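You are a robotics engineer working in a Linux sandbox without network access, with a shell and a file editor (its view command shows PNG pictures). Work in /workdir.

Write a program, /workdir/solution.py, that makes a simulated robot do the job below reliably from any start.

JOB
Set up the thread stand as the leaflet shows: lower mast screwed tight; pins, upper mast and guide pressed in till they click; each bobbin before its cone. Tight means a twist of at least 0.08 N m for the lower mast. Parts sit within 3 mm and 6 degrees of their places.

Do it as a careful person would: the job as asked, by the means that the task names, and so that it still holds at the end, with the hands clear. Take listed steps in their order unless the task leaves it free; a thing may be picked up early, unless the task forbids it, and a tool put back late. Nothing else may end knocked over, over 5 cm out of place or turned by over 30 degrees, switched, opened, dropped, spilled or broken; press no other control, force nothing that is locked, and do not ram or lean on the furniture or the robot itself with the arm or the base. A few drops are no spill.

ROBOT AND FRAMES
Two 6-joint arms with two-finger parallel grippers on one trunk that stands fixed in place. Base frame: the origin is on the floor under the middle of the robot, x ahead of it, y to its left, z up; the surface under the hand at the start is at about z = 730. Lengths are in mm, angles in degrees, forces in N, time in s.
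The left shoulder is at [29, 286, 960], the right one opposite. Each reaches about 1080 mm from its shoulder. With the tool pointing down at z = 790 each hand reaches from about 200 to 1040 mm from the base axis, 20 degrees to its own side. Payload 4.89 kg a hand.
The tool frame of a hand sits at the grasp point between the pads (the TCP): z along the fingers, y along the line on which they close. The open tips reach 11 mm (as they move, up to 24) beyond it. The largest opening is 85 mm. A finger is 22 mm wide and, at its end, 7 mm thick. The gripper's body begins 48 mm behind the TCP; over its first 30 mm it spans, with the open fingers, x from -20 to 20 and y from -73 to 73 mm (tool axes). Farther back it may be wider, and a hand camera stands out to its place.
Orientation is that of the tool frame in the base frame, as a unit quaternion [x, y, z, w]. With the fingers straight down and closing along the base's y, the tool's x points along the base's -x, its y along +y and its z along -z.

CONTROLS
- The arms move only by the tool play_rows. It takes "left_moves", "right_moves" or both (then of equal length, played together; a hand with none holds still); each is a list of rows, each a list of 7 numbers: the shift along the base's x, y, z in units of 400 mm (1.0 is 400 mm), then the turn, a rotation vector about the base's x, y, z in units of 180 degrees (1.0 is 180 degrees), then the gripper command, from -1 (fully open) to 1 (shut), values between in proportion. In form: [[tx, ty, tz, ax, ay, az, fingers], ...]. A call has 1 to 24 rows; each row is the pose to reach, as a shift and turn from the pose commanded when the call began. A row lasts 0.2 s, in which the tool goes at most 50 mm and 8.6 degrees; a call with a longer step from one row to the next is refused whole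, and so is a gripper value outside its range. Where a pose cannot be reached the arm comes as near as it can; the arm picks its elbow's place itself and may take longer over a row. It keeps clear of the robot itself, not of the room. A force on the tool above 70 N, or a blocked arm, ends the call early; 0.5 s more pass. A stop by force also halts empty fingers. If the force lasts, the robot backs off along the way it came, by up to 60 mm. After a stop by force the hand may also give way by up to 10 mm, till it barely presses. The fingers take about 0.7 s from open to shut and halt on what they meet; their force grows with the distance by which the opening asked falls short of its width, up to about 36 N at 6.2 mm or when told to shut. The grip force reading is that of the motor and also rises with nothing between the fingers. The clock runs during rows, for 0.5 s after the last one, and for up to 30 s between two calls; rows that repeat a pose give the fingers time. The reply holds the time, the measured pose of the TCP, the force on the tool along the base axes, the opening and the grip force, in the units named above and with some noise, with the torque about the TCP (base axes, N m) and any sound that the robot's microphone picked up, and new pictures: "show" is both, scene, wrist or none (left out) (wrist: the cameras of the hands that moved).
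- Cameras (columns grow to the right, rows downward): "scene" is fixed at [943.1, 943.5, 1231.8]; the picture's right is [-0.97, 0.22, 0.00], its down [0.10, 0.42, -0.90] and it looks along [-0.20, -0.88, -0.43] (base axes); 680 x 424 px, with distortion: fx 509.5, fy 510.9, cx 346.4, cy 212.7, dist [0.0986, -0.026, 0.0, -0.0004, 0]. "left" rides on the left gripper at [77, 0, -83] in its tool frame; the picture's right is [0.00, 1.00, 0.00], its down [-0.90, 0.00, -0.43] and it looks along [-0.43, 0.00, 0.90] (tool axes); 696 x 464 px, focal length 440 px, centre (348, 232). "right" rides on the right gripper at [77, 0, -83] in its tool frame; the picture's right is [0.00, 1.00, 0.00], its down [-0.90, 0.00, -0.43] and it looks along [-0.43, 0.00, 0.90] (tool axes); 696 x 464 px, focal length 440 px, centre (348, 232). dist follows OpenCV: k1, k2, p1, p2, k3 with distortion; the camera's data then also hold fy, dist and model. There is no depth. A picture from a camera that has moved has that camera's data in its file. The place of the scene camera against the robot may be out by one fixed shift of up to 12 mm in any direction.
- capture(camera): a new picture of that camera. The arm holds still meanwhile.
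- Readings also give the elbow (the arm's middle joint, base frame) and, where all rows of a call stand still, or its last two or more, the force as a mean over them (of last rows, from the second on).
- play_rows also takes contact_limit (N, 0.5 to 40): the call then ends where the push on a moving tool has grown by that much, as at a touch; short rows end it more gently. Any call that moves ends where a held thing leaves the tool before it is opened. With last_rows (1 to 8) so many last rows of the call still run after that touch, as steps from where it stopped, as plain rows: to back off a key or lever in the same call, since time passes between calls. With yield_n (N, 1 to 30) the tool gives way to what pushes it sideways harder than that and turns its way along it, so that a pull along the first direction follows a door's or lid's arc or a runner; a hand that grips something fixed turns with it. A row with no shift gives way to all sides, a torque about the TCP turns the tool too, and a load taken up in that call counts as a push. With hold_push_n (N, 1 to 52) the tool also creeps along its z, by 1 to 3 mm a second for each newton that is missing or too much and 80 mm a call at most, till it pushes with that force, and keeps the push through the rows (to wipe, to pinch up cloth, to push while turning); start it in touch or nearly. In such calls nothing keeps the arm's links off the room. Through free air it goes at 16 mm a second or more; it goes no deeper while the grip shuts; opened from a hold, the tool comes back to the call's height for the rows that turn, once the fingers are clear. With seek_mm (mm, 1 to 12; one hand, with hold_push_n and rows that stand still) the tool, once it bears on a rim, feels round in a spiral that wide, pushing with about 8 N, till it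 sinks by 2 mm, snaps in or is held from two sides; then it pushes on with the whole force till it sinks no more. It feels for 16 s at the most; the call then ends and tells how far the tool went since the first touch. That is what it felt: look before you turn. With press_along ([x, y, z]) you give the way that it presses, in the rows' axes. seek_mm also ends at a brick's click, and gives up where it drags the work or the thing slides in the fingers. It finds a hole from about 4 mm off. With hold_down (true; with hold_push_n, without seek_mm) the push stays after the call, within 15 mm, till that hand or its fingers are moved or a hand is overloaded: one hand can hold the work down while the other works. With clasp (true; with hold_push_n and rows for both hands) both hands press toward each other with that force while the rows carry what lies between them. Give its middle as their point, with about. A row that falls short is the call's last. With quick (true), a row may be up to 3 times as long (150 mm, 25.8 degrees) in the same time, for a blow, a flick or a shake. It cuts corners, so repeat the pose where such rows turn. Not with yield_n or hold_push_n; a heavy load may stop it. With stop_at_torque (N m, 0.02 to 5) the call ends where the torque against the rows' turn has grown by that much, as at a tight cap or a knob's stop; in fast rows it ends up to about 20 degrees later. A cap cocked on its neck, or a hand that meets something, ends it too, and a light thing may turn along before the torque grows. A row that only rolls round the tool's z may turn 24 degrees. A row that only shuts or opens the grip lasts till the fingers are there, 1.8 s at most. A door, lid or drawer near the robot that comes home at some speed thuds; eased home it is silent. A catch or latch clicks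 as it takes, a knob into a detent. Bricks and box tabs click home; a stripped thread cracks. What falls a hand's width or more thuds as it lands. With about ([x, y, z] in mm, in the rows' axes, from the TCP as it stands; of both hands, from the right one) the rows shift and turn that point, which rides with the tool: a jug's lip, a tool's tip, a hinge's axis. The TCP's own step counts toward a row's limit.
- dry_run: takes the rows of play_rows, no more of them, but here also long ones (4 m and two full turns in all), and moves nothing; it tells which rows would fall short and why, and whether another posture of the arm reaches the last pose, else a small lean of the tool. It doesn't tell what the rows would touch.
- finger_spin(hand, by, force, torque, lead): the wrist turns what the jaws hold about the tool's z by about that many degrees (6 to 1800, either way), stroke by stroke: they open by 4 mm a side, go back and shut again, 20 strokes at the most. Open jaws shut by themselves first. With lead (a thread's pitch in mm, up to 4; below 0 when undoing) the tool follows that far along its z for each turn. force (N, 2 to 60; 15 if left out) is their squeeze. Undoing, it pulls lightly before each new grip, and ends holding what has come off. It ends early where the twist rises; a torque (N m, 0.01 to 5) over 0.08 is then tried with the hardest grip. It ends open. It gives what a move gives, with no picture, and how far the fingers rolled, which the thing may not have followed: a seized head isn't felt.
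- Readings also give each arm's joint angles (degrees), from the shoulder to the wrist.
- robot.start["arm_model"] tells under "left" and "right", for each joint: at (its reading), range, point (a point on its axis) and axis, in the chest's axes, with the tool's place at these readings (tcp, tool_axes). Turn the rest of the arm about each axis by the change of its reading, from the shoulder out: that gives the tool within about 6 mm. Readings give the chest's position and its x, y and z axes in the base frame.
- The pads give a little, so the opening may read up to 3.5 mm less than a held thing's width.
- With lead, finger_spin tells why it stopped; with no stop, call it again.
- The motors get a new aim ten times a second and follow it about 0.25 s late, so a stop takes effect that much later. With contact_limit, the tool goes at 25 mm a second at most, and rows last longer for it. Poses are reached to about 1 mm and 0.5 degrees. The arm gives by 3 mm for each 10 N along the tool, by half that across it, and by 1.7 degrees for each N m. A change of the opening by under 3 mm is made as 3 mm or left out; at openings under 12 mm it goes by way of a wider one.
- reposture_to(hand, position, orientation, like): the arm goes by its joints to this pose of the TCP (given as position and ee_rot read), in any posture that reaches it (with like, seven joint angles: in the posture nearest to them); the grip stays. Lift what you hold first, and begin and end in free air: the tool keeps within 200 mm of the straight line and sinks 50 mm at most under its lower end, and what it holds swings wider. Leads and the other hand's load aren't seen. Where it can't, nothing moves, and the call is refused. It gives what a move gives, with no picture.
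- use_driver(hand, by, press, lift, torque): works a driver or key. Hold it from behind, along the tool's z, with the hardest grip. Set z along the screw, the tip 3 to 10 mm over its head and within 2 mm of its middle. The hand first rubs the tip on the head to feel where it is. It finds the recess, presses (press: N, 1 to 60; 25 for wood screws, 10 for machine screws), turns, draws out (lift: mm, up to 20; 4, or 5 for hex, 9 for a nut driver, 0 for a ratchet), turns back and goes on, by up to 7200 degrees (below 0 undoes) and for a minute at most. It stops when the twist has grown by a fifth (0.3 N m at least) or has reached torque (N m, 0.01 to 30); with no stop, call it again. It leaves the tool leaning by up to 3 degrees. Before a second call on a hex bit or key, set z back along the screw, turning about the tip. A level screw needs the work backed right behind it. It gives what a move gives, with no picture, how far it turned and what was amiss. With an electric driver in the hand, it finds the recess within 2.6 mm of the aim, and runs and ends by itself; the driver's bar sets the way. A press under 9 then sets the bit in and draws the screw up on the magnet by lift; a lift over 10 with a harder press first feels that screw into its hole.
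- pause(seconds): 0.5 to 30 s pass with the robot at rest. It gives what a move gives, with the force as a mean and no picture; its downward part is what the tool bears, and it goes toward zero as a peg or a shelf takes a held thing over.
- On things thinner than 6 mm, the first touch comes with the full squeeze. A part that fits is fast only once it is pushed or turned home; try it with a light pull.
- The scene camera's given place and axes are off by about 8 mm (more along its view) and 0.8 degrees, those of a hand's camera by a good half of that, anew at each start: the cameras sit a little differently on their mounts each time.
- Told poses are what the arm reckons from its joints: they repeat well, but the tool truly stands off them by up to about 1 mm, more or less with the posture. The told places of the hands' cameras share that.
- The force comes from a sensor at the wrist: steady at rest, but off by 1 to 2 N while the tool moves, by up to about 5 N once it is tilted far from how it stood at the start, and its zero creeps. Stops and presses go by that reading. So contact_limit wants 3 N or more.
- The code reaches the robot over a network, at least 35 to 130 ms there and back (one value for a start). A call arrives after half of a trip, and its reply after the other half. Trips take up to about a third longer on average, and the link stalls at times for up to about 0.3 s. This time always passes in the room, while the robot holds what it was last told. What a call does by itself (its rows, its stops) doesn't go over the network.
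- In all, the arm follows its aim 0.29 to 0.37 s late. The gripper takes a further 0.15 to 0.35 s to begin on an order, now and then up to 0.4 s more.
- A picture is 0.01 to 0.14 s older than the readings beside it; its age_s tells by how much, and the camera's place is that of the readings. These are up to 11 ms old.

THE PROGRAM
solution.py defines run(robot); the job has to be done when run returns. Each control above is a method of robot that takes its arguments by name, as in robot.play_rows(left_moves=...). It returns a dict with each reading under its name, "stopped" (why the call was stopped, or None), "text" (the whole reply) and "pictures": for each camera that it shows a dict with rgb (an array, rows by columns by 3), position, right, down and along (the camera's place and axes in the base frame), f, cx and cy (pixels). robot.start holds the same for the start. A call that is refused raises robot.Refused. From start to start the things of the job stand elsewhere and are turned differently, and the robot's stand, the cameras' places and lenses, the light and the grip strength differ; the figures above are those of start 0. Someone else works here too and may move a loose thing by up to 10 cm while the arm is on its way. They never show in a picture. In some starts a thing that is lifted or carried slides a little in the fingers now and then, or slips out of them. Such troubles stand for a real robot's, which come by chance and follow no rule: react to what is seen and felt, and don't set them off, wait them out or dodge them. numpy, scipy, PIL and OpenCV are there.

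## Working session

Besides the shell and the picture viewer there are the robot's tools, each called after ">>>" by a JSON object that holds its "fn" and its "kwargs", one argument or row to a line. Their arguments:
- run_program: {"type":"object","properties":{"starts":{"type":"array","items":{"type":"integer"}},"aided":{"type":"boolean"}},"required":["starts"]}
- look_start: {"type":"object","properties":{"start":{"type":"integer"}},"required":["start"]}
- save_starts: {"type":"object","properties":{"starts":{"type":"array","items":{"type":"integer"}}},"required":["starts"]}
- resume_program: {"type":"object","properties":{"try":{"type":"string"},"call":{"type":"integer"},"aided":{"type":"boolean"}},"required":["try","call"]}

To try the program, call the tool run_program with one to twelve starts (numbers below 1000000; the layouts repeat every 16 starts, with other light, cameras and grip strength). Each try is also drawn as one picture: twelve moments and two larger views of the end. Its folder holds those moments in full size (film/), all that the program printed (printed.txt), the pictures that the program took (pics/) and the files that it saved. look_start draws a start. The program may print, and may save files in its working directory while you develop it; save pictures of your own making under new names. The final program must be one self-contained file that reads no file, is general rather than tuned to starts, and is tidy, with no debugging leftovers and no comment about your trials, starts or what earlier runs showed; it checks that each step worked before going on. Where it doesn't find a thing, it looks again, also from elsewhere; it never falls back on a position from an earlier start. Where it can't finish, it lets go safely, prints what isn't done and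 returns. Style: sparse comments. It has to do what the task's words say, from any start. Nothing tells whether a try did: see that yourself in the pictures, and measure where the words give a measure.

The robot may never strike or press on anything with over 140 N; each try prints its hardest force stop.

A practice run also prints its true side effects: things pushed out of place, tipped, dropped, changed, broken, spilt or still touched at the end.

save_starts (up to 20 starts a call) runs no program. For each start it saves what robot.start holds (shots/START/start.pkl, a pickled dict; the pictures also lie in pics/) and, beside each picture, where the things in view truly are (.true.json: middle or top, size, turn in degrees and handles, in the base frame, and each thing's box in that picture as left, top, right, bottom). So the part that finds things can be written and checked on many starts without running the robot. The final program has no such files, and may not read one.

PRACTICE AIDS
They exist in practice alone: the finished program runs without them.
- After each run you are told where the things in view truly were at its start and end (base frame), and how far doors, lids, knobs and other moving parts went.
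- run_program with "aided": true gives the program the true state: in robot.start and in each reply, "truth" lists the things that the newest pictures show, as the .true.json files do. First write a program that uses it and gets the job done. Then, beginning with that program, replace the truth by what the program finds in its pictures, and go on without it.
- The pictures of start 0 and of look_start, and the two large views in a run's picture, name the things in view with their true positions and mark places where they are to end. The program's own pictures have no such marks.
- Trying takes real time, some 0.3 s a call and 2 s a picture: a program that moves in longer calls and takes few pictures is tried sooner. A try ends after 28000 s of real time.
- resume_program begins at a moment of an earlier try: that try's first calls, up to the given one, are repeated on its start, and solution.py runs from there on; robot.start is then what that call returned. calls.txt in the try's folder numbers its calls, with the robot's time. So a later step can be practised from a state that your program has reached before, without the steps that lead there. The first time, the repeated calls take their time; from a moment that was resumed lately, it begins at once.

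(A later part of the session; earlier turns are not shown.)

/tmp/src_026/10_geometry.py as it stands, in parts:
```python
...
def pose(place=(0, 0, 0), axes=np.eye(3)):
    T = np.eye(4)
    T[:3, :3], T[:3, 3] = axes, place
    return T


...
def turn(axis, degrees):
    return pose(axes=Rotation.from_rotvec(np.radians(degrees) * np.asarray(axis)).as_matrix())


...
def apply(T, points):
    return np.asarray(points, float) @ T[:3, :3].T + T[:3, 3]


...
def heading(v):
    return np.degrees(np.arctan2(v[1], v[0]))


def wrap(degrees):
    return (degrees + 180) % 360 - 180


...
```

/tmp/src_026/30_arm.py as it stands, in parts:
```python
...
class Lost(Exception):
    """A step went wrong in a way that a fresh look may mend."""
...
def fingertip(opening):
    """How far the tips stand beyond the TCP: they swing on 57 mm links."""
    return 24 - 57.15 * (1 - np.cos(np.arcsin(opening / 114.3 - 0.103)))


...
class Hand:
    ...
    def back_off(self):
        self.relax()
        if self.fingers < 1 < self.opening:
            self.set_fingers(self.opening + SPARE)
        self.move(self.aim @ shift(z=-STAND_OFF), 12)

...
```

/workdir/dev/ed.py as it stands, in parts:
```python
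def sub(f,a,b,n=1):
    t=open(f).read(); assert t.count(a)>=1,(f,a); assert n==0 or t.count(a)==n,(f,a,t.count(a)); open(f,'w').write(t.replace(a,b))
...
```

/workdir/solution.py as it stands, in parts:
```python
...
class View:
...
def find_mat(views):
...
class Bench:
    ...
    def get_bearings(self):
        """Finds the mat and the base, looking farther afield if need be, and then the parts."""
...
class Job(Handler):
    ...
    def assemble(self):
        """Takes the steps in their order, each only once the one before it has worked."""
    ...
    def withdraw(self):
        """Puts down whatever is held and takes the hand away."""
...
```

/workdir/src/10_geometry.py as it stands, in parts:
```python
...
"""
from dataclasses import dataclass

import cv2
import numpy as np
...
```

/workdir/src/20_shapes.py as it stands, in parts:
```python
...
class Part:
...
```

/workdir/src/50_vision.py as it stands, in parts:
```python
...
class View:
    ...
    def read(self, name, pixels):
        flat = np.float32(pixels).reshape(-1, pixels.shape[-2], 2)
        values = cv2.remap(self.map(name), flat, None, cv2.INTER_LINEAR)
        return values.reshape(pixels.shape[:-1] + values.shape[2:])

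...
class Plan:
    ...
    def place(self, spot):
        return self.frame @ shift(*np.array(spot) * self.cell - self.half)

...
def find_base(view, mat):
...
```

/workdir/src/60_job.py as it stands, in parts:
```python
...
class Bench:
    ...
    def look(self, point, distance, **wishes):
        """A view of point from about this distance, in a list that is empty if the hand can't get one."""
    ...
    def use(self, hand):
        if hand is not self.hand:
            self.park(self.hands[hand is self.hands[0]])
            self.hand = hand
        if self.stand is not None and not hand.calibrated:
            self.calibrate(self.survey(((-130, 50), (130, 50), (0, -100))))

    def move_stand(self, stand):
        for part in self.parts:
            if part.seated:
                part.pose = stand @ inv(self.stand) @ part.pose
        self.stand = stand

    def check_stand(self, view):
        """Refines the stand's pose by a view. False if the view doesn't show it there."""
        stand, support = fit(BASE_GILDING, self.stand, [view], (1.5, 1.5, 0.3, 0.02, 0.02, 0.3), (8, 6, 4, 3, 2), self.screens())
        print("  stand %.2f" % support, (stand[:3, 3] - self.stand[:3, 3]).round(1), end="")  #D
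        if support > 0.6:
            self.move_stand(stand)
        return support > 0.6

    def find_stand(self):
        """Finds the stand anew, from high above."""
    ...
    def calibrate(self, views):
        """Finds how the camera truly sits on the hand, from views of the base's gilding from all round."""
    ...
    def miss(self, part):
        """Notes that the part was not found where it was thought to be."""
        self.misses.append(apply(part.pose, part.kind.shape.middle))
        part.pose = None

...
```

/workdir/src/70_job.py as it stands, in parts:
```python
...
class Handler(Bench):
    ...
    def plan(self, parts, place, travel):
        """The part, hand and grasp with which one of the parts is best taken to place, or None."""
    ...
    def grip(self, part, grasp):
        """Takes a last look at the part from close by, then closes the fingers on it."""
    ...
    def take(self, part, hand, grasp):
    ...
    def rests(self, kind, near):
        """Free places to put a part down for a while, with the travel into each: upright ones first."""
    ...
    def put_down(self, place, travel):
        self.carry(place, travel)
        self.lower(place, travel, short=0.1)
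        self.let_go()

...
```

```bash
cd /workdir; cat src/60_job.py
```

```text
# ---------------------------------------------------------------- knowing the table

SURVEY = ((-360, -70), (-360, 130), (-120, 100), (120, 100), (360, 130), (360, -70), (120, -90), (-120, -90))


def beyond(frame, half, points):
    """How far the points lie outside the rectangle with these half sizes."""
    return np.max(abs(apply(inv(frame), points)[:, :2]) - half, 1)


class Bench:
    """What stands where, and the looking that keeps this up to date."""

    def __init__(self, robot):
        self.robot = robot
        self.hands = [Hand(robot, side) for side in SHOULDERS]
        self.hand = self.mat = self.stand = self.first_plan = None
        self.parts = [Part(kind) for kind, _ in STEPS]
        self.racks = []
        self.misses, self.bumps = [], []    # where a part was looked for in vain, and tool poses that met something

    def missing(self):
        held = [hand.load.part for hand in self.hands if hand.load]
        return [part for part in self.parts if part.pose is None and part not in held]

    def things(self, but=None):
        things = [(part.kind.shape, part.pose) for part in self.parts if part.pose is not None and part is not but]
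        if self.stand is not None:
            things += [(STUD, self.stand @ shift(0, STUD_Y))] + [(PEG, self.stand @ shift(x, PEG_Y)) for x in ROW]
        return things + self.racks

    def screens(self, but=None):
        """What may hide something from the camera."""
        load = self.hand.load
        return self.things(but) + [(LEAFLET, self.mat @ LEAFLET_PLACE)] + ([(load.part.kind.shape, self.hand.load_pose())] if load else [])

    def ground(self):
        """The table, the mat and the stand's base."""
        solids = [box(-2000, 2000, -2000, 2000, -100, -MAT_HEIGHT, self.mat), box(-430, 430, -165, 165, -20, 0, self.mat)]
        return solids + ([] if self.stand is None else [box(-123, 123, -73, 73, -BASE_HEIGHT, 0, self.stand)])

    def obstacles(self, hand, but=None):
        other = self.hands[hand is self.hands[0]]
        return furniture(self.mat) + solids_of(self.things(but)) + other.solids(other.pose if hand is self.hand else self.parking(other))

    def travel(self, goal):
        """An empty hand crosses above everything; a load goes as low as is free, unless a part is unaccounted for."""
        hand = self.hand
        lowest = self.mat[2, 3] + 170
        if norm(goal[:3, 3] - hand.pose[:3, 3]) < 60:
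            lowest = 0
        elif hand.load:
            lowest = self.mat[2, 3] + 110 + hand.load.hold if self.missing() else 0
        hand.follow(route(hand, goal, self.ground() + self.obstacles(hand), lowest))

    def look(self, point, distance, **wishes):
        """A view of point from about this distance, in a list that is empty if the hand can't get one."""
        solids = self.obstacles(self.hand) + [box(-2000, 2000, -2000, 2000, -20, 120, self.mat)]
        for goal in viewpoints(self.hand, point, distance, solids, **wishes)[:4]:
            try:
                self.travel(goal)
                return [self.hand.snap()]
            except Lost:
                continue
        return []

    def survey(self, spots, distance=390, tilt=-28):
        return [view for x, y in spots for view in self.look(apply(self.mat, [x, y, 0]), distance, tilt=tilt)]

    def parking(self, hand):
        """The hand drawn in and swung outwards until it is well away from the mat."""
        side = 1 if hand.side == "left" else -1
        for swing in range(-15, 121, 15):
            goal = shift(*SHOULDERS[hand.side]) @ turn(Z, side * swing) @ shift(400, 0, 170) @ FINGERS_DOWN
            x, y, _ = apply(inv(self.mat), goal[:3, 3])
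            if np.hypot(max(abs(x) - 450, 0), max(abs(y - 50) - 230, 0)) > 330:
                break
        return goal

    def park(self, hand):
        self.hand = hand
        if norm(self.parking(hand)[:3, 3] - hand.pose[:3, 3]) > 20:
            self.travel(self.parking(hand))

    def use(self, hand):
        if hand is not self.hand:
            self.park(self.hands[hand is self.hands[0]])
            self.hand = hand
        if self.stand is not None and not hand.calibrated:
            self.calibrate(self.survey(((-130, 50), (130, 50), (0, -100))))

    def move_stand(self, stand):
        for part in self.parts:
            if part.seated:
                part.pose = stand @ inv(self.stand) @ part.pose
        self.stand = stand

    def check_stand(self, view):
        """Refines the stand's pose by a view. False if the view doesn't show it there."""
        stand, support = fit(BASE_GILDING, self.stand, [view], (1.5, 1.5, 0.3, 0.02, 0.02, 0.3), (8, 6, 4, 3, 2), self.screens())
        print("  stand %.2f" % support, (stand[:3, 3] - self.stand[:3, 3]).round(1), end="")  #D
        if support > 0.6:
            self.move_stand(stand)
        return support > 0.6

    def find_stand(self):
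        """Finds the stand anew, from high above."""
        for view in self.survey([apply(inv(self.mat), self.stand[:3, 3])[:2]], 450):
            stand, support = find_base(view, self.mat)
            if support > 0.4:
                yaw = wrap(2 * (heading(stand[:3, 0]) - heading(self.stand[:3, 0]))) / 2
                self.move_stand(pose([*stand[:2, 3], self.stand[2, 3]], (turn(Z, yaw) @ self.stand)[:3, :3]))
                if self.check_stand(view):
                    return
        raise Lost("the stand is not where it was")

    def calibrate(self, views):
        """Finds how the camera truly sits on the hand, from views of the base's gilding from all round."""
        middle = self.stand[:3, 3]
        outward = heading(middle - SHOULDERS[self.hand.side])
        for yaw, tilt, distance in ((140, 15, 280), (70, -15, 300), (0, 30, 300), (-70, -15, 300), (-140, 15, 280)):
            views += self.look(middle, distance, yaw=outward + yaw, tilt=tilt)
        leeway = (0.5, 0.5, 0.3, 0.02, 0.02, 0.1) if any(hand.calibrated for hand in self.hands) else (10, 10, 5, 0.05, 0.05, 2)
        stand, support = fit(BASE_GILDING, self.stand, views, leeway, (12, 10, 8, 6, 4, 3, 2, 2), self.things(), hand=self.hand)
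        print("calib", self.hand.side, len(views), round(support, 2), stand[:3, 3].round(1), round(heading(stand[:3, 0]), 2))  #D
        if support < 0.5:
            self.hand.mount = np.eye(4)
            raise Lost(f"the {self.hand.side} camera doesn't see the base well")
        self.move_stand(stand)
        self.hand.calibrated = True

    def get_bearings(self):
        """Finds the mat and the base, looking farther afield if need be, and then the parts."""
        views = [View(self.robot.start["pictures"][hand.side], hand) for hand in self.hands]
        self.mat = find_mat(views)
        for afield in ([], [(600, 600), (650, 100)], [(650, -100), (600, -600)], [(350, 800), (850, 300)]):
            spots = [np.array([x, y, TABLE_Z]) for x, y in afield]
            middle = np.mean(spots, 0) if spots else self.mat[:3, 3]
            self.use(min(self.hands, key=lambda hand: norm(SHOULDERS[hand.side] - middle)))
            views += [view for spot in spots for view in self.look(spot, 520)]
            self.mat = find_mat(views)
            above = self.survey([(0, 0)], 500)
            views += above
            self.mat = find_mat(views)
            stand, support = find_base(above[0], self.mat) if above else (None, 0)
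            if support > 0.55:
                break
        else:
            raise Lost("the base is nowhere in sight")
        self.stand = facing_robot(stand)
        views = above + self.survey(SURVEY)
        self.calibrate(views)
        self.mat[2, 3] = self.stand[2, 3] - BASE_HEIGHT
        self.mat = fit(MAT_EDGES, self.mat, views, (15, 15, 0.01, 0.01, 0.01, 3), (24, 16, 12, 8, 5, 3))[0]
        print("mat", (inv(self.stand) @ self.mat)[:3, 3].round(1))  #D
        self.spot(views)
        if self.missing():
            self.search()

    def level(self, kind, T):
        """T set to stand or lie flat on the table, mat or base if it nearly does so, else None."""
        middle = apply(T, kind.shape.middle)
        for tilt in (0, kind.lying):
            if abs(angle(T[:3, 2], Z) - tilt) < (3 if kind.shape.size > 40 else 9):
                for top in self.mat[2, 3] + np.array([-MAT_HEIGHT, 0, BASE_HEIGHT]):
                    rest = turn(Z, heading(np.cross(Z, T[:3, 2]) if tilt and kind is not GUIDE else T[:3, 0])) @ resting(kind.shape, tilt, 360, top)[0]
                    if abs(apply(rest, kind.shape.middle)[2] - middle[2]) < 2.5:
                        return moved(rest, middle * [1, 1, 0])

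    def refit(self, part, T, views, reaches=(5, 4, 3, 2, 2)):
        """A loose part's pose near T by these views, and how well they bear it out."""
        kind, screens = part.kind, self.screens(part)
        flat = self.level(kind, T)
        if flat is None:
            return fit(kind.shape, T, views, (3, 3, 3, 5, 5, 5), reaches, screens, kind.shape.middle[2])
        screens = [(shape, S) for shape, S in screens if shape is not kind.rack or norm(S[:3, 3] - T[:3, 3]) > 10]
        shape = kind.stored if T[2, 2] > 0.9 else kind.shape
        return fit(shape, flat, views, (3, 3, 0.3, 0.1, 0.1, 3), reaches, screens, kind.shape.middle[2])

    def guesses(self, plan, kind, fallen):
        """Likely poses of a part: standing or leaning over an edge and, if asked, fallen."""
        points = plan.points()
        off_mat, off_base = beyond(self.mat, (430, 165), points), beyond(self.stand, (123, 73), points)
        x, y, _ = apply(inv(self.mat), points).T
        free = (abs(x) > 215) | (y < 172)
        for part in self.parts:
            if part.pose is not None and not part.seated:
                free &= norm((points - apply(part.pose, part.kind.shape.middle))[:, :2], axis=1) > 10
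        shape, fine = kind.shape, 3 if kind is GUIDE else 360
        grounds = [(0, (off_mat < 6) & (off_base > -6), off_base), (-MAT_HEIGHT, off_mat > -12, off_mat), (BASE_HEIGHT, off_base < 6, None)]
        for ground, region, off_step in grounds[:3 if fallen else 1 if kind is GUIDE else 2]:
            tries = [(kind.stored, resting(shape, 0, fine, ground), region)]
            if shape.size < 35 and off_step is not None and (fallen or ground):
                leaning = resting(shape, 18, 90, ground) + resting(shape, 33, 90, ground)
                tries.append((shape, leaning, region & (off_step < 20)))
            if fallen:
                tries.append((shape, resting(shape, kind.lying, int(np.clip(240 / shape.size, 3, 12)), ground), region))
            for outline, rests, allowed in tries:
                yield from plan.candidates(outline, rests, allowed & free, 12 if kind.rack else 6)

    def sightings(self, plan, kind, fallen):
        """The poses at which the plan's views show this kind's shape, each with its support and those views."""
        for T in self.guesses(plan, kind, fallen):
            screens = self.screens()
            near = best_views(kind, T, plan.views, screens)
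            shape = kind.stored if T[2, 2] > 0.9 else kind.shape
            flat = fit(shape, T, near, (4, 4, 0.3, 0.1, 0.1, 4), (5, 4, 3, 2), screens) if T[2, 2] > 0.99 else (T, 0)
            T, support = fit(shape, T, near, (4, 4, 3, 6, 6, 4), (5, 4, 3, 2), screens, kind.shape.middle[2])
            if flat[1] > support - 0.04:
                T, support = flat
            if support > 0.55 and T[2, 2] < 0.7 and kind.width < 22:
                # The mat's rim and label can pass for a small lying part, but they did so from the outset.
                before = fit(kind.shape, T, best_views(kind, T, self.first_plan.views), np.ones(6), (3, 2))[1]
                support *= np.interp(support - before, (0.1, 0.35), (0.72, 1.12))
            support *= 0.9 ** sum(norm(apply(T, kind.shape.middle) - miss) < 15 for miss in self.misses)
            if support > 0.55:
                yield T, support, near

    def has_room(self, kind, T):
        """Could a part be at T, given the ground and the things already found?"""
        balls = kind.shape.balls_at(T)[:, None]
        others = [(part.kind.shape, part.pose) for part in self.parts if part.pose is not None] + ([] if kind.rack else self.racks)
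        gaps = clearance(balls, solids_of(others))
        return gaps.min() > -2.5 and np.median(gaps) > 3 and clearance(balls, self.ground()).min() > -4.5

    def spot(self, views, least=0.66):
        """Finds missing parts in the views, by outline and colour; the best-seen get first claim on a place."""
        bare = apply(self.mat, grid(np.arange(-410, 411, 12), np.arange(-145, 146, 12), [0]))
        bare = bare[beyond(self.stand, (123, 73), bare) > 10]
        for fallen in (False, True):
            plan = Plan(views, self.mat @ shift(0, 45), (500, 270), 2, self.first_plan if fallen else None)
            self.first_plan = self.first_plan or plan
            found, seen = [], {}
            for kind in dict.fromkeys(part.kind for part in self.missing()):
                if kind.shape not in seen:
                    seen[kind.shape] = list(self.sightings(plan, kind, fallen))
                found += [(support * colour_match(kind, T, near, bare), kind, T, near) for T, support, near in seen[kind.shape]]
            for score, kind, T, near in sorted(found, key=lambda f: -f[0]):
                part = next((part for part in self.missing() if part.kind is kind), None)
                if part and score > (least if fallen else 0.76) and self.has_room(kind, T):
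                    part.pose = self.refit(part, T, near)[0]
                    self.hand.reply["time_s"] < 70 and score > 0.72 or print("  spot", kind.name, round(score, 2), apply(inv(self.mat), apply(part.pose, kind.shape.middle)).round(), round(angle(part.pose[:3, 2], Z)))  #D
                    if kind.rack and T[2, 2] > 0.9 and all(norm(T[:2, 3] - R[:2, 3]) > 10 for _, R in self.racks):
                        self.racks.append((kind.rack, aligned(part.pose, Z)))

    def review(self, views, but=None):
        """Checks the loose parts against the views; one that is not where it was becomes missing."""
        for part in self.parts:
            if part.pose is None or part.seated or part is but:
                continue
            if near := best_views(part.kind, part.pose, views, self.screens(part), 0.7):
                T, support = self.refit(part, part.pose, near, (6, 4, 3, 2, 2))
                if support < 0.51:
                    print("  GONE", part.kind.name, round(support, 2), apply(inv(self.mat), part.pose[:3, 3]).round())  #D
                    self.miss(part)
                elif len(near) > 1:
                    part.pose = T

    def glance(self, but=None):
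        """A view from where the hand is, which also shows whether any other part has been moved."""
        view = self.hand.snap()
        self.review([view], but)
        return view

    def miss(self, part):
        """Notes that the part was not found where it was thought to be."""
        self.misses.append(apply(part.pose, part.kind.shape.middle))
        part.pose = None

    def search(self, point=None):
        """Looks for what is missing: round point if one is given, then all over the mat, then aslant."""
        rounds = [(SURVEY, 390, -28, 0.66), (SURVEY, 330, 15, 0.56)]
        if point is not None:
            middle = apply(inv(self.mat), point)[:2]
            rounds.insert(0, (middle + [(-90, -50), (90, -50), (0, 90)], 330, -28, 0.7))
        views = []
        for spots, distance, tilt, least in rounds:
            views += self.survey(spots, distance, tilt)
            self.review(views)
            self.spot(views, least)
            if not self.missing():
                break
```

```bash
cd /workdir; cat src/70_job.py
```

```text
# ---------------------------------------------------------------- handling a part

# Where to try for a hole, in a widening spiral; the camera is less sure along the tool's x than across it.
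PROBES = [0.55 * np.sqrt(k) * turn(Z, 137.5 * k)[:3, 0] * [1.5, 1, 0] for k in range(16)]


class Handler(Bench):
    """Takes parts up and puts them down."""

    def stance(self, hand, part, place, grasps, rise):
        """The cost of each grasp on the part at place; it is higher where the camera's view is blocked."""
        solids = self.obstacles(hand, part)
        if beyond(self.stand, (123, 73), [place[:3, 3]]) > 0:
            solids += self.ground()[2:]
        cost = stance(hand, part.kind, place, grasps, rise, self.ground(), solids)
        body = part.kind.shape.balls_at(place)[::3, :3]
        screens = [(shape, T) for shape, T in self.things(part) if 5 < norm(T[:2, 3] - place[:2, 3]) < 200]
        for i in np.flatnonzero(np.isfinite(cost)):
            tool = place @ grasps[i]
            cost[i] += 2.5 * np.mean(~in_sight(body, (tool @ shift(z=-STAND_OFF) @ CAMERA)[:3, 3], screens))
            cost[i] += 4 * sum(norm(twist_between(tool, bump) * np.repeat([1, 35], 3)) < 16 for bump in self.bumps)
        return cost

    def plan(self, parts, place, travel):
        """The part, hand and grasp with which one of the parts is best taken to place, or None."""
        best, choice = np.inf, None
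        for hand in sorted(self.hands, key=lambda hand: hand is not self.hand):
            for cost, grasps in grips(parts[0].kind):
                cost += 0 if hand is self.hand else 3
                if cost >= best:
                    break
                put = None
                for part in parts:
                    take = self.stance(hand, part, part.pose, grasps, 25)
                    if cost + take.min() < best:
                        put = self.stance(hand, part, place, grasps, travel) if put is None else put
                        total = cost + take + (put if part.kind is GUIDE else put.min())
                        if total.min() < best:
                            best, choice = total.min(), (part, hand, grasps[total.argmin()])
        if choice: print("plan", choice[0].kind.name, choice[1].side, "cost %.1f tilt %.0f" % (best, np.degrees(np.arcsin(-choice[2][2, 0]))), "tip %.1f" % (choice[2] @ [0, 0, fingertip(choice[0].kind.width), 1])[2], end="")  #D
        return choice

    def grip(self, part, grasp):
        """Takes a last look at the part from close by, then closes the fingers on it."""
        hand, kind = self.hand, part.kind
        hand.fingers = min(hand.fingers, kind.width + SPARE)
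        self.travel(part.pose @ grasp @ shift(z=-STAND_OFF))
        hand.set_fingers(kind.width + SPARE)
        view = self.glance(part)
        for nudges in ([0], [-6, 0, 6]):
            T, support = best_of(self.refit(part, moved(part.pose, by), [view], (10, 8, 6, 4, 3, 2)) for by in grid(nudges, nudges, [0]))
            if support > 0.7:
                break
        print(" close %.2f" % support, (T[:3, 3] - part.pose[:3, 3]).round(1), round(angle(T[:3, 2], part.pose[:3, 2]), 1), end="")  #D
        if support < 0.57:
            self.miss(part)
            raise Lost("it is not where it was")
        part.pose = T if kind is GUIDE else pose(T[:3, 3], aligned(part.pose, T[:3, 2])[:3, :3])
        goal = part.pose @ grasp
        hand.move(goal @ shift(z=-STAND_OFF + 15))
        hand.feel(goal[:3, 3] - hand.pose[:3, 3], 6, 5)
        if norm(goal[:3, 3] - hand.pose[:3, 3]) > 2.5:
            self.bumps.append(goal)
            hand.back_off()
            raise Lost("the fingers met something on their way to it")
        if kind.rack and part.pose[2, 2] < 0.5:
            # A lying rod is held well only if the fingertips reach right down to the ground.
            hand.feel(9 * goal[:3, 2], 4, 1.5)
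            hand.relax()
        hand.set_fingers(0)
        print(" grip %.1f/%.1f %.0fN" % (hand.opening, kind.width, hand.reply[hand.side + "_gripper_force"]))  #D
        if not -4.5 < hand.opening - kind.width < 4:
            self.miss(part)
            hand.back_off()
            raise Lost("the fingers didn't close on it")

    def take(self, part, hand, grasp):
        self.use(hand)
        self.grip(part, grasp)
        hand.load = load = Load(part, inv(hand.pose) @ part.pose, hand.opening)
        # Closing, the pads have drawn the part's axis into the plane midway between them.
        middle = load.inside @ shift(z=load.hold)
        load.inside = moved(aligned(middle, middle[:3, 2] * [1, 0, 1]), -middle[1, 3] * Y) @ shift(z=-load.hold)
        up = part.pose[:3, 2] if part.kind.rack and part.pose[2, 2] > 0.9 else Z
        part.pose = None
        if hand.feel(30 * up, 9, 5):
            self.let_go()
            raise Lost("it is stuck")
        self.glance()

    def check_load(self, view):
        """Measures how the part lies in the fingers. Between the pads it may sink and, less likely, swivel."""
        load = self.hand.load
        kind, screens = load.part.kind, self.things()
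        middle, down = apply(load.inside, load.hold * Z), unit(-view.tool[2, :3] * [1, 0, 1])

        def fitted(inside, leeway, reaches):
            T, support = fit(kind.shape, view.tool @ inside, [view], (leeway, 0.5, leeway, 0.4, leeway, 0.4), reaches, screens, load.hold, True)
            inside = inv(view.tool) @ T
            aside = np.cross(apply(inside, load.hold * Z) - middle, down)[1]
            return inside, support - 0.015 * (angle(inside[:3, 2], load.inside[:3, 2]) + abs(aside))

        inside, support = fitted(load.inside, 0.6, (4, 3, 2, 2))
        null = support  #D
        if support < 0.8:
            slides = [shift(*middle + sunk * down) @ turn(Y, swivel) @ shift(*-middle) @ load.inside
                      for sunk, swivel in grid(range(-3, 22, 3), (-10, -5, -2, 0, 2, 5, 10))]
            slid = fitted(best_of(fitted(slide, 2, (8, 6, 4, 2)) for slide in slides)[0], 1.5, (4, 3, 2, 2))
            if slid[1] > support + 0.1:
                inside, support = slid
        d = twist_between(load.inside @ shift(z=kind.hold), inside @ shift(z=kind.hold)); print(" hand %.2f %.2f" % (null, support), d[:3].round(1), np.degrees(d[4]).round(1), "SLID" * int(null != support), end="")  #D
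        if support > 0.35:
            load.inside = inside

    def tool_at(self, place, travel):
        """The best pose of the tool for putting its load at place, or None."""
        hand, load = self.hand, self.hand.load
        grasps = (SPINS[:1] if load.part.kind is GUIDE else SPINS) @ inv(load.inside)
        cost = self.stance(hand, load.part, place, grasps, travel)
        cost += abs(posture(hand.side, place @ grasps)[1] - posture(hand.side, hand.pose[None])[1]) / 200
        return place @ grasps[cost.argmin()] if np.isfinite(cost.min()) else None

    def sighting(self, tool, entry):
        """A free pose near tool from which the load doesn't hide the point entry."""
        hand, load = self.hand, self.hand.load
        shifts = grid(*[(-150, -100, -60, -40, -20, 0, 20, 40, 60, 100, 150)] * 2, (0, 25, 50))
        poses = np.array([moved(tool, s) for s in shifts[np.argsort(norm(shifts, axis=1))]])
        gaps = clearance(hand.balls(poses, load=load.balls()), self.ground() + self.obstacles(hand))
        ring = entry + 7 * SPINS[::3, :3, 0]
        for T in poses[(gaps > min(gaps[0] - 0.5, 10)) & (posture(hand.side, poses)[0] < 0.95)]:
            x, y, z = apply(inv(T @ CAMERA), ring).T
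            things = [(load.part.kind.shape, T @ load.inside)] + [t for t in self.things() if norm(t[1][:2, 3] - entry[:2]) > 5]
            if np.all((abs(x / z) < 0.6) & (y / z > -0.45) & (y / z < 0.1) & in_sight(ring, (T @ CAMERA)[:3, 3], things)):
                return T
        return tool

    def carry(self, place, travel):
        """Brings the load close above place and measures it there. Returns the view."""
        hand = self.hand
        for _ in range(3):
            tool = self.tool_at(place, travel)
            if tool is None:
                raise Lost("it can't be put there with this grip")
            self.travel(self.sighting(moved(tool, (travel + 10) * Z), place[:3, 3] + travel * Z))
            view = self.glance()
            self.check_load(view)
            if angle(hand.load_pose()[:3, 2], place[:3, 2]) < 3:
                break
        return view

    def thread(self, entry, axes):
        """Sets the load, turned to these axes, on the point entry; if it bears on a rim, lifts it and tries close by."""
        hand = self.hand
        for k, probe in enumerate(PROBES):
            spot = entry + apply(turn(Z, heading(hand.pose[:3, 1]) - 90), probe)
            (hand.move if k else self.travel)(pose(spot + 6 * Z, axes) @ inv(hand.load.inside))
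            hand.feel(-14 * Z, 6, 2, first=(spot - hand.load_pose()[:3, 3]) * [1, 1, 0])
            print("  sunk %.1f" % (entry[2] - hand.load_pose()[2, 3]), (hand.load_pose()[:2, 3] - entry[:2]).round(1), end="")  #D
            if entry[2] - hand.load_pose()[2, 3] > 3.6:
                return
        raise Lost("it doesn't go in")

    def lower(self, place, travel, lean=np.zeros(3), short=0):
        """Slides the load down to place, drawing a leaning post upright. Returns how far above place it stopped."""
        hand = self.hand

        def left():
            return hand.load_pose()[2, 3] - place[2, 3]

        axes = (place if hand.load.part.kind is GUIDE else aligned(hand.load_pose(), place[:3, 2]))[:3, :3]
        if travel:
            self.thread(place[:3, 3] + travel * Z + lean, axes)
        else:
            self.travel(pose(place[:3, 3] + 6 * Z, axes) @ inv(hand.load.inside))
        if norm(lean) > 1.2:
            hand.feel(-lean, 6)
        if left() > 20:
            hand.feel((8 - left()) * Z, 10, 5)
        if short or not hand.load.part.kind.click:
            hand.push_down(max(left() - short, 0) + 1, 4)
        print("  left %.1f" % left(), hand.reply[hand.side + "_ft_force"], end="")  #D
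        return left()

    def let_go(self):
        self.hand.load.part.pose = self.hand.load_pose()
        self.hand.back_off()

    def rests(self, kind, near):
        """Free places to put a part down for a while, with the travel into each: upright ones first."""
        solids = furniture(self.mat) + solids_of(self.things()) + self.ground()[2:]
        spots = apply(self.mat, grid(range(-360, 361, 60), range(-110, 111, 55), [0]))
        spots = spots[np.argsort(norm(spots - near, axis=1))]
        spots = spots[clearance(np.c_[spots, 0 * spots[:, 0] + 30][:, None], solids) > 25]
        stands = [moved(aligned(self.mat, Z), spot - self.mat[:3, 3]) for spot in spots[::2][:6]]
        if kind.rack:
            taken = [part.pose[:3, 3] for part in self.parts if part.pose is not None]
            stands = [T for shape, T in self.racks if shape is kind.rack and norm(np.reshape(taken, (-1, 3)) - T[:3, 3], axis=1).min(initial=99) > 10]
        for T in stands:
            for yaw in (0, 90, 180, 270) if kind is GUIDE else (0,):
                yield T @ turn(Z, yaw), kind.rack.top if kind.rack else 0
        for spot in spots[::3][:3]:
            for T in resting(kind.shape, kind.lying, 90, 0):
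                T = moved(T, spot)
                if clearance(kind.shape.balls_at(T)[None], solids)[0] > 15:
                    yield T, 0

    def put_down(self, place, travel):
        self.carry(place, travel)
        self.lower(place, travel, short=0.1)
        self.let_go()

    def get_rid(self):
        """Puts the load down at the first free place that this grip allows."""
        for place, travel in self.rests(self.hand.load.part.kind, self.hand.pose[:3, 3]):
            if self.tool_at(place, travel) is not None:
                return self.put_down(place, travel)
        raise Lost("there is nowhere to put it down")

    def fetch(self, parts, place):
        """Takes up one of the parts so that it can go to place, if need be by way of a rest and a new grip."""
        kind = parts[0].kind
        if choice := self.plan(parts, place, kind.travel):
            return self.take(*choice)
        for rest, travel in self.rests(kind, (parts[0].pose[:3, 3] + place[:3, 3]) / 2):
            if self.plan([Part(kind, rest)], place, kind.travel) and (choice := self.plan(parts, rest, travel)):
                self.take(*choice)
                self.put_down(rest, travel)
                break
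        if not (choice := self.plan(parts, place, kind.travel)):
            raise Lost("there is no way to take it")
        self.take(*choice)


# ---------------------------------------------------------------- the job

TIGHT = 0.16    # N m
TRIES = 9


class Job(Handler):
    @property
    def done(self):
        return sum(part.seated for part in self.parts)

    def loose(self, kind):
        return [part for part in self.parts if part.kind is kind and part.pose is not None and not part.seated]

    def locate(self, part, place, views):
        """Where the views show a part near place, given the play of pins and masts, and how well they bear it out."""
        pivot = part.kind.shape.top - 120
        screens = self.screens(part)
        leans, turns = np.arange(-2, 3) * 1.2, (-3, 0, 3) if part.kind is GUIDE else (0,)
        starts = [place @ shift(z=pivot) @ turn(X, a) @ turn(Y, b) @ turn(Z, c) @ shift(z=-pivot) for a, b, c in grid(leans, leans, turns)]
        return best_of(fit(part.kind.shape, T, views, (0.3, 0.3, 0.3, 1, 1, 1), (6, 4, 3, 2), screens, pivot) for T in starts)

    def shows(self, part, place, views):
        """Do the views show the part at place?"""
        T, support = self.locate(part, place, views)
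        print(" seat %.2f" % support, (apply(inv(place) @ T, part.kind.shape.top * Z) - part.kind.shape.top * Z).round(1), end="")  #D
        return support > 0.58 and norm(apply(T, part.kind.shape.middle) - apply(place, part.kind.shape.middle)) < 3

    def lean(self, place, view):
        """How far the top of the pin or mast that stands at place is off its axis."""
        posts = [part for part in self.parts if part.seated and part.kind.click and norm(part.pose[:2, 3] - place[:2, 3]) < 5]
        for post in sorted(posts, key=lambda part: -part.pose[2, 3])[:1]:
            T, support = self.locate(post, post.pose, [view])
            top = post.kind.shape.top * Z
            print("  lean %.2f" % support, (apply(T, top) - apply(post.pose, top)).round(1), end="")  #D
            if support > 0.6:
                return (apply(T, top) - apply(post.pose, top)) * [1, 1, 0]
        return np.zeros(3)

    def insert(self, seat):
        """Puts the load in its seat and lets go. True if it is home."""
        hand, kind = self.hand, self.hand.load.part.kind
        view = self.carry(self.stand @ seat, kind.travel)
        if not self.check_stand(view):
            self.find_stand()
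            view = self.carry(self.stand @ seat, kind.travel)
        place = self.stand @ seat
        hand.clicked = False
        left = self.lower(place, kind.travel, self.lean(place, view), kind.thread)
        if kind.click and not hand.clicked:
            hand.push_down(left, kind.click)
            left = hand.load_pose()[2, 3] - place[2, 3]
            print("  push left %.1f" % left, hand.clicked, hand.reply[hand.side + "_ft_force"], end="")  #D
        if left > kind.thread + 4 and not hand.clicked:
            raise Lost(f"it sticks {left:.0f} mm above its seat")
        self.let_go()
        return hand.clicked or not (kind.click or kind.thread)

    def from_above(self, part, height, opening):
        """The best pose of the tool in the part's frame with the fingers straight down and their tips at this height."""
        tools = SPINS @ shift(z=height) @ FINGERS_DOWN @ shift(z=-fingertip(opening))
        strain, roll, *_ = posture(self.hand.side, part.pose @ tools)
        gap = clearance(self.hand.balls(part.pose @ tools, opening + SPARE), self.obstacles(self.hand, part))
        return tools[np.argmin(abs(roll) / 100 + strain + np.maximum(15 - gap, 0))]

    def tighten(self, part):
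        """Grips the lower mast from straight above and screws it down. True once the twist is there."""
        hand = self.hand
        self.grip(part, self.from_above(part, part.kind.hold - part.kind.depth, part.kind.width))
        hand.play(paced(line(hand.aim, hand.aim @ turn(Z, 120)), 10), hold_push_n=5)
        for _ in range(3):
            reply = hand.note(self.robot.finger_spin(hand=hand.side, by=1800, force=20, torque=TIGHT, lead=1.25))
            print("  spin", reply["fingers rolled"], reply["stopped"], hand.pose[:3, 3].round(1))  #D
            if reply["stopped"]:
                break
        hand.set_fingers(part.kind.width + SPARE)
        hand.back_off()
        return "torque" in (reply["stopped"] or "")

    def press(self, part):
        """Presses on the part's top with a shut finger's tip. True once it clicks."""
        hand = self.hand
        tool = part.pose @ self.from_above(part, part.kind.shape.top + 12, 0) @ shift(y=3)
        hand.set_fingers(0)
        self.travel(tool)
        hand.clicked = False
        for force in (28, 38):
            if not hand.clicked:
                hand.push_down(hand.pose[2, 3] - tool[2, 3] + 12, force)
                print("  PRESS", force, hand.clicked, hand.reply[hand.side + "_ft_force"], (hand.pose[2, 3] - tool[2, 3]).round(1), end="")  #D
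        hand.back_off()
        return hand.clicked

    def do_step(self, kind, seat):
        """One try at a step, going on from wherever the last one ended."""
        part = next((part for part in self.loose(kind) if norm(part.pose[:3, 3] - (self.stand @ seat)[:3, 3]) < 5), None)
        home = not (kind.click or kind.thread)
        if part is None:
            if not (self.hand.load or self.loose(kind)):
                raise Lost("it is nowhere in sight")
            if not self.hand.load:
                in_the_way = [part for part in self.loose(kind) if beyond(self.stand, (123, 73), [part.pose[:3, 3]]) < 0]
                self.fetch(in_the_way or self.loose(kind), self.stand @ seat)
            part = self.hand.load.part
            home = self.insert(seat)
        part.pose = place = self.stand @ seat
        if not home:
            part.pose = moved(place, kind.thread * Z)
            home = self.tighten(part) if kind.thread else self.press(part)
            part.pose = place
        if not (self.shows(part, place, [self.glance(part)]) or self.shows(part, place, self.look_at(kind, place))):
            part.pose = None
            raise Lost("it is not seen in its seat")
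        if not home:
            raise Lost("it isn't tight" if kind.thread else "it hasn't clicked")
        part.seated = True
        print("  OK t %.0f" % self.hand.reply["time_s"])  #D

    def look_at(self, kind, place):
        front = heading(self.stand[:3, 1])
        return [view for yaw in (-50, 50) for view in self.look(apply(place, kind.shape.middle), 260, yaw=front + yaw, tilt=10)]

    def recover(self, kind, seat, regrip):
        """Lifts the load clear after a mishap or, with an empty hand, looks for whatever is not where it was."""
        hand, place = self.hand, self.stand @ seat
        point = hand.pose[:3, 3] * [1, 1, 0] + self.mat[2, 3] * Z
        at_seat = norm(point[:2] - place[:2, 3]) < 40
        hand.relax()
        if hand.load:
            hand.feel(max(place[2, 3] + kind.travel + 10 - hand.load_pose()[2, 3] if at_seat else 0, 10) * Z, 12, 5)
            if regrip:
                self.get_rid()
            return
        hand.set_fingers(max(hand.opening, kind.width + SPARE))
        for part in self.missing():
            if part.kind is kind and at_seat and self.shows(part, place, self.look_at(kind, place)):
                part.pose = place
                return
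        self.search(point)

    def assemble(self):
        """Takes the steps in their order, each only once the one before it has worked."""
        for kind, seat in STEPS[self.done:]:
            for attempt in range(TRIES):
                try:
                    if attempt:
                        self.recover(kind, shift(*seat), regrip=attempt % 3 == 0)
                    elif self.missing():
                        self.search(self.misses[-1] if self.misses else None)
                    self.do_step(kind, shift(*seat))
                    break
                except Lost as trouble:
                    print(f"{kind.name}: {trouble}")
            else:
                raise Lost(f"the {kind.name} could not be fitted")

    def withdraw(self):
        """Puts down whatever is held and takes the hand away."""
        if self.hand.load:
            self.hand.relax()
            self.hand.feel(20 * Z, 12, 5)
            self.get_rid()
        self.park(self.hand)


def run(robot):
    job = Job(robot)
    try:
        job.get_bearings()
        job.assemble()
    except Lost as trouble:
        print(f"Stopped: {trouble}. Not done:", ", ".join(kind.name for kind, _ in STEPS[job.done:]))
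    for _ in range(3):
        try:
            return job.withdraw()
        except Lost as trouble:
            print(f"While withdrawing: {trouble}")
```

```bash
cd /workdir; cat dev/ed.py; cat dev/mock.py; cat dev/build.sh; cat dev/sum.py
```

```text
def sub(f,a,b,n=1):
    t=open(f).read(); assert t.count(a)>=1,(f,a); assert n==0 or t.count(a)==n,(f,a,t.count(a)); open(f,'w').write(t.replace(a,b))
G,S,A,R,V,B,J=['/workdir/src/%s.py'%s for s in ('10_geometry','20_shapes','30_arm','40_room','50_vision','60_job','70_job')]
"""kinematic dry run of the planning: mock.py layout..."""
exec(open('/workdir/dev/off.py').read())
import io,contextlib,re
L=pickle.load(open('/workdir/dev/layouts.pkl','rb'))
class Fake:
    class Refused(Exception): pass
    def __init__(s,start):
        s.start=start; s.t=0; s.P={d:pose(start[d+'_position'],Rotation.from_quat(start[d+'_ee_rot']).as_matrix()) for d in SHOULDERS}; s.w={d:85 for d in SHOULDERS}; s.width=0
    def reply(s):
        o=dict(stopped=None,text='heard: snap',time_s=s.t); o['fingers rolled']=0
        for d,T in s.P.items(): o.update({d+'_position':T[:3,3],d+'_ee_rot':Rotation.from_matrix(T[:3,:3]).as_quat(),d+'_opening':s.w[d],d+'_gripper_force':0,d+'_ft_force':0})
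        return o
    def play_rows(s,**k):
        for d in SHOULDERS:
            if rows:=k.get(d+'_moves'):
                R=np.array(rows); s.P[d]=twisted(s.P[d],R[-1,:6]*np.repeat([400,np.pi],3)); w=(1-R[-1,6])/2*85; s.w[d]=w if w else s.width
                st=np.diff(np.vstack([np.zeros(3),R[:,:3]*400]),axis=0); assert norm(st,axis=1).max()<50
                s.t+=.6+(np.maximum(norm(st,axis=1)/25,.2).sum() if 'contact_limit' in k else .2*len(rows))
        return s.reply()
    def finger_spin(s,**k): s.t+=100; return {**s.reply(),'stopped':'torque'}
Hand.snap=lambda h:None
Job.refit=lambda j,p,T,*a:(setattr(j.robot,'width',p.kind.width),(T,1))[1]
Job.check_load=lambda j,v:None
Job.check_stand=Job.shows=lambda *a:True
Job.lean=lambda *a:np.zeros(3)
Job.calibrate=lambda j,v:setattr(j.hand,'calibrated',True)
TRIES=2
Job.search=Job.review=Job.find_stand=lambda *a:None
def make(n):
    l=L[n]; j=Job(Fake(pickle.load(open('/workdir/shots/%d/start.pkl'%n,'rb')))); j.mat,j.stand=l['mat'],l['stand']; j.racks=[([STUD,PIN_CUP,MAST_CUP][c],T) for c,T in l['racks']]
    for p,T in zip(j.parts,l['parts']): p.pose=T
    return j
if __name__=='__main__':
  for n in map(int,sys.argv[1:]):
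    j=make(n); o=io.StringIO(); t=time.process_time()
    with contextlib.redirect_stdout(o):
        try: j.use(j.hands[0]); j.assemble(); j.withdraw()
        except Lost as e: print('FAILED:',e)
    o=o.getvalue()
    print(n,'t%.0f cpu%.0f'%(j.robot.t,time.process_time()-t),' '.join(a[0]+b+('!%s'%c if float(c)>4 else '') for a,c,b in re.findall(r'(left|right) cost (\S+) tilt (\S+)',o)),sorted(set(re.findall(r'[a-zA-Z ]+: .*',o))))
#!/bin/bash
# with tails: keeps the lines marked #D; without: the final program
cd /workdir
if [ $# -gt 0 ]; then cat src/*.py "$@" > solution.py; else cat src/*.py | grep -v '#D$' > solution.py; fi
python3 -c "import ast;ast.parse(open('solution.py').read())"
import sys,re
for d in sys.argv[1:]:
    t=open(d+'/printed.txt').read(); print('==',d)
    f=lambda p:[float(x) for x in re.findall(p,t)]
    g=lambda x:('%g'%x).replace('0.','.',1) if 0<abs(x)<1 else '%g'%x
    for name,p in (('close',r'close (\d\S+)'),('hand',r' hand (\d\S+)'),('stand',r'stand (\d\S+)'),('lean',r'lean (\d\S+)'),('seat',r' seat (\d\S+)')):
        x=sorted(f(p)); print(' ',name,' '.join(map(g,x[:4])),'..',g(x[len(x)//2]) if x else '',end=';')
    print()
    N=lambda s:sum(float(x)**2 for x in s.split()[:2])**.5
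    print('  leans',' '.join(g(round(N(s),1)) for s in re.findall(r'lean \S+ \[(.*?)\]',t)),' seats',' '.join(g(round(N(s),1)) for s in re.findall(r' seat \d\S+ \[(.*?)\]',t)))
    print('  sunk',' | '.join(' '.join(re.findall(r'sunk (\S+)',l)) for l in t.splitlines() if 'sunk' in l))
    print('  left',' '.join(map(g,f(r' left (-?\d+\.\d)'))))
    print('  tilt',' '.join(a[0]+b for a,b in re.findall(r'(left|right) cost \S+ tilt (\S+)',t)),' grip',sorted(set(re.findall(r'(\d+)N',t))),'t',re.findall(r'OK t (\d+)',t)[-1:])
    for l in t.splitlines():
        if re.search(r'SLID',l): print('   ',re.search(r'\[v\d+ c\d+\] hand [^S]*SLID',l).group(0))
        if re.search(r'PRESS|!!|: |spot|Error|real |calib|Not done',l): print('   ',l[-250:])
```

```bash
cd /workdir; cat > /tmp/e1.py <<'EOF'
exec(open('/workdir/dev/ed.py').read())
sub(J,'''        """The part, hand and grasp with which one of the parts is best taken to place, or None."""''',
      '''        """The cost of taking one of the parts to place (inf: there is no way), and the best part, hand and grasp for it."""''')
sub(J,'''        if choice: print("plan", choice[0].kind.name, choice[1].side, "cost %.1f tilt %.0f" % (best, np.degrees(np.arcsin(-choice[2][2, 0]))), "tip %.1f" % (choice[2] @ [0, 0, fingertip(choice[0].kind.width), 1])[2], end="")  #D
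        return choice
''','''        return best, choice
''')
sub(J,'''        self.use(hand)
        self.grip(part, grasp)
''','''        print("plan", part.kind.name, hand.side, "cost 0 tilt %.0f" % np.degrees(np.arcsin(-grasp[2, 0])), "tip %.1f" % (grasp @ [0, 0, fingertip(part.kind.width), 1])[2], end="")  #D
        self.use(hand)
        self.grip(part, grasp)
''')
sub(J,'''            self.miss(part)
            hand.back_off()
            raise Lost("the fingers didn't close on it")''','''            self.bumps.append(goal)
            self.miss(part)
            hand.back_off()
            raise Lost("the fingers didn't close on it")''')
a=open(J).read(); i=a.index('    def fetch('); k=a.index('# ---------------------------------------------------------------- the job')
a=a[:i]+'''    def relays(self, parts, place):
        """Rests by way of which one of the parts can get to place: the cost, how to take the part, the rest and its travel."""
        kind = parts[0].kind
        for rest, travel in self.rests(kind, (parts[0].pose[:3, 3] + place[:3, 3]) / 2):
            onward, _ = self.plan([Part(kind, rest)], place, kind.travel)
            if np.isfinite(onward):
                cost, choice = self.plan(parts, rest, travel)
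                if choice:
                    yield cost + onward + (0 if rest[2, 2] > 0.9 else 10), choice, rest, travel

    def fetch(self, parts, place):
        """Takes up one of the parts so that it can go to place, if need be by way of a rest and a new grip."""
        _, choice = self.plan(parts, place, parts[0].kind.travel)
        if not choice and (relays := list(islice(self.relays(parts, place), 3))):
            _, choice, rest, travel = min(relays, key=lambda relay: relay[0])
            self.take(*choice)
            self.put_down(rest, travel)
            _, choice = self.plan(parts, place, parts[0].kind.travel)
        if not choice:
            raise Lost("there is no way to take it")
        self.take(*choice)


'''+a[k:]
open(J,'w').write(a)
sub(G,'from dataclasses import dataclass\n','from dataclasses import dataclass\nfrom itertools import islice\n')
a=open(B).read(); i=a.index('    def find_stand('); k=a.index('    def calibrate(')
a=a[:i]+'''    def find_stand(self):
        """Looks at the stand from high above and, if it has been moved, finds it anew."""
        known = self.stand
        for x in (0, -90, 90):
            for view in self.look(apply(known, [x, 0, 0]), 450, tilt=-28):
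                if self.check_stand(view):
                    return
                stand, _ = find_base(view, self.mat)
                yaw = wrap(2 * (heading(stand[:3, 0]) - heading(known[:3, 0]))) / 2
                self.move_stand(pose([*stand[:2, 3], known[2, 3]], (turn(Z, yaw) @ known)[:3, :3]))
                if self.check_stand(view):
                    return
                self.move_stand(known)
        raise Lost("the stand is not where it was")

'''+a[k:]
open(B,'w').write(a)
EOF
python3 /tmp/e1.py; dev/build.sh dev/rec.py; nproc; free -g; (for l in 13 4 9 11; do python3 dev/mock.py $l & done; wait)
```

```text
2
               total        used        free      shared  buff/cache   available
Mem:               3           0           3           0           0           3
Swap:              0           0           0
9 t491 cpu46 l0 l30 l30 l50 l30 l30 l30 l0 l0 l10 l0 l0 l0 l20 l20 l10 l10 l10 []
13 t560 cpu62 l10 l30 l30 l40 l30 l-30 l30 r-75 r10 r0 r40 r10 r0 r0 r10 l10 l10 l10 l10 []
11 t507 cpu65 l0 l0 l0 l0 l30 l20 l30 l0 l0 l0 l0 l10 l20 l10 l10 l0 l0 l0 []
4 t515 cpu67 l0 l0 l0 l0 l30 l-75 l30 l0 l0 l0 l0 l0 l-30 l10 l10 l0 l0 l10 []
```

```bash
cd /workdir; cat > /tmp/e2.py <<'EOF'
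exec(open('/workdir/dev/ed.py').read())
sub(B,'''        views = [View(self.robot.start["pictures"][hand.side], hand) for hand in self.hands]
        self.mat = find_mat(views)
''','''        views = [View(self.robot.start["pictures"][hand.side], hand) for hand in self.hands]
        self.mat, self.stand = find_mat(views), None
''')
sub(J,'''        job.get_bearings()
        job.assemble()
''','''        retried(job.get_bearings, 2)
        job.assemble()
''')
sub(J,'''    for _ in range(3):
        try:
            return job.withdraw()
        except Lost as trouble:
            print(f"While withdrawing: {trouble}")''','''    try:
        retried(job.withdraw, 3)
    except Lost as trouble:
        print(f"The hand could not be withdrawn: {trouble}")''')
sub(J,'''def run(robot):
''','''def retried(action, tries):
    for _ in range(tries - 1):
        try:
            return action()
        except Lost as trouble:
            print(f"Trying again: {trouble}")
    return action()


def run(robot):
''')
EOF
python3 /tmp/e2.py; dev/build.sh dev/rec.py; tail -60 solution.py; cat dev/rec.py
```

```text
def run(robot):
    job = Job(robot)
    try:
        retried(job.get_bearings, 2)
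        job.assemble()
    except Lost as trouble:
        print(f"Stopped: {trouble}. Not done:", ", ".join(kind.name for kind, _ in STEPS[job.done:]))
    try:
        retried(job.withdraw, 3)
    except Lost as trouble:
        print(f"The hand could not be withdrawn: {trouble}")


# ---- dev tail: records calls
import pickle as _pk, time as _time
np.set_printoptions(suppress=True)
class _Rec:
    def __init__(s,r): s._r=r; s.start=r.start; s.Refused=r.Refused; s.log=[]
    def __getattr__(s,n):
        f=getattr(s._r,n)
        def g(**k):
            out=f(**k); s.log.append((n,k,out))
            for l in out.get('text','').splitlines():
                if l.startswith('heard') and 'snap' not in l: print('  !!',len(s.log),l)
            st=out.get('stopped')
            if st and 'as much as was asked' not in st and 'bears again' not in st and n!='finger_spin': print('  !!',len(s.log),st[:200])
            return out
        return g
_run=run
_snap=Hand.snap
_VIEWS=[]
def _snap2(self):
    before=self.pose; v=_snap(self); j=_JOB[0]
    _VIEWS.append(dict(call=len(self.robot.log),side=self.side,picture=v.picture,opening=v.opening,aim=before,stand=j.stand,
        parts=[(p.pose,p.seated) for p in j.parts],racks=[([STUD,PIN_CUP,MAST_CUP].index(s),T) for s,T in j.racks],load=self.load and (j.parts.index(self.load.part),self.load.inside,self.load.width)))
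    if j.hand.calibrated: print(' [v%d c%d]'%(len(_VIEWS)-1,len(self.robot.log)),end='')
    return v
Hand.snap=_snap2
_JOB=[]
_init=Job.__init__
def _init2(self,r): _JOB.append(self); _init(self,r)
Job.__init__=_init2
_STATES=[]
_FIRST=[]
_do=Job.do_step
def _do2(j,kind,seat):
    if not _STATES or sum(s for _,s in _STATES[-1]["parts"])<j.done:
        _STATES.append(dict(call=len(j.robot.log),side=j.hand.side,stand=j.stand,parts=[(p.pose,p.seated) for p in j.parts],racks=[([STUD,PIN_CUP,MAST_CUP].index(s),T) for s,T in j.racks],mat=j.mat,
            mounts={h.side:h.mount for h in j.hands},cal={h.side:h.calibrated for h in j.hands},fingers={h.side:h.fingers for h in j.hands}))
    return _do(j,kind,seat)
Job.do_step=_do2
def run(robot):
    r=_Rec(robot); t=_time.time()
    try: _run(r)
    finally:
        j=_JOB[0]
        log=[(n,k,{a:b for a,b in o.items() if a!='pictures'}) for n,k,o in r.log]
        _pk.dump(dict(first=_FIRST,states=_STATES,views=_VIEWS,log=log,start=robot.start,mounts={h.side:h.mount for h in j.hands},mat=j.mat,stand=j.stand),open('rec.pkl','wb'))
        print('real %.0f s, cpu %.0f s'%(_time.time()-t,_time.process_time()))


# ---- dev tail: records calls
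import pickle as _pk, time as _time
np.set_printoptions(suppress=True)
class _Rec:
    def __init__(s,r): s._r=r; s.start=r.start; s.Refused=r.Refused; s.log=[]
    def __getattr__(s,n):
        f=getattr(s._r,n)
        def g(**k):
            out=f(**k); s.log.append((n,k,out))
            for l in out.get('text','').splitlines():
                if l.startswith('heard') and 'snap' not in l: print('  !!',len(s.log),l)
            st=out.get('stopped')
            if st and 'as much as was asked' not in st and 'bears again' not in st and n!='finger_spin': print('  !!',len(s.log),st[:200])
            return out
        return g
_run=run
_snap=Hand.snap
_VIEWS=[]
def _snap2(self):
    before=self.pose; v=_snap(self); j=_JOB[0]
    _VIEWS.append(dict(call=len(self.robot.log),side=self.side,picture=v.picture,opening=v.opening,aim=before,stand=j.stand,
        parts=[(p.pose,p.seated) for p in j.parts],racks=[([STUD,PIN_CUP,MAST_CUP].index(s),T) for s,T in j.racks],load=self.load and (j.parts.index(self.load.part),self.load.inside,self.load.width)))
    if j.hand.calibrated: print(' [v%d c%d]'%(len(_VIEWS)-1,len(self.robot.log)),end='')
    return v
Hand.snap=_snap2
_JOB=[]
_init=Job.__init__
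def _init2(self,r): _JOB.append(self); _init(self,r)
Job.__init__=_init2
_STATES=[]
_FIRST=[]
_do=Job.do_step
def _do2(j,kind,seat):
    if not _STATES or sum(s for _,s in _STATES[-1]["parts"])<j.done:
        _STATES.append(dict(call=len(j.robot.log),side=j.hand.side,stand=j.stand,parts=[(p.pose,p.seated) for p in j.parts],racks=[([STUD,PIN_CUP,MAST_CUP].index(s),T) for s,T in j.racks],mat=j.mat,
            mounts={h.side:h.mount for h in j.hands},cal={h.side:h.calibrated for h in j.hands},fingers={h.side:h.fingers for h in j.hands}))
    return _do(j,kind,seat)
Job.do_step=_do2
def run(robot):
    r=_Rec(robot); t=_time.time()
    try: _run(r)
    finally:
        j=_JOB[0]
        log=[(n,k,{a:b for a,b in o.items() if a!='pictures'}) for n,k,o in r.log]
        _pk.dump(dict(first=_FIRST,states=_STATES,views=_VIEWS,log=log,start=robot.start,mounts={h.side:h.mount for h in j.hands},mat=j.mat,stand=j.stand),open('rec.pkl','wb'))
        print('real %.0f s, cpu %.0f s'%(_time.time()-t,_time.process_time()))
```

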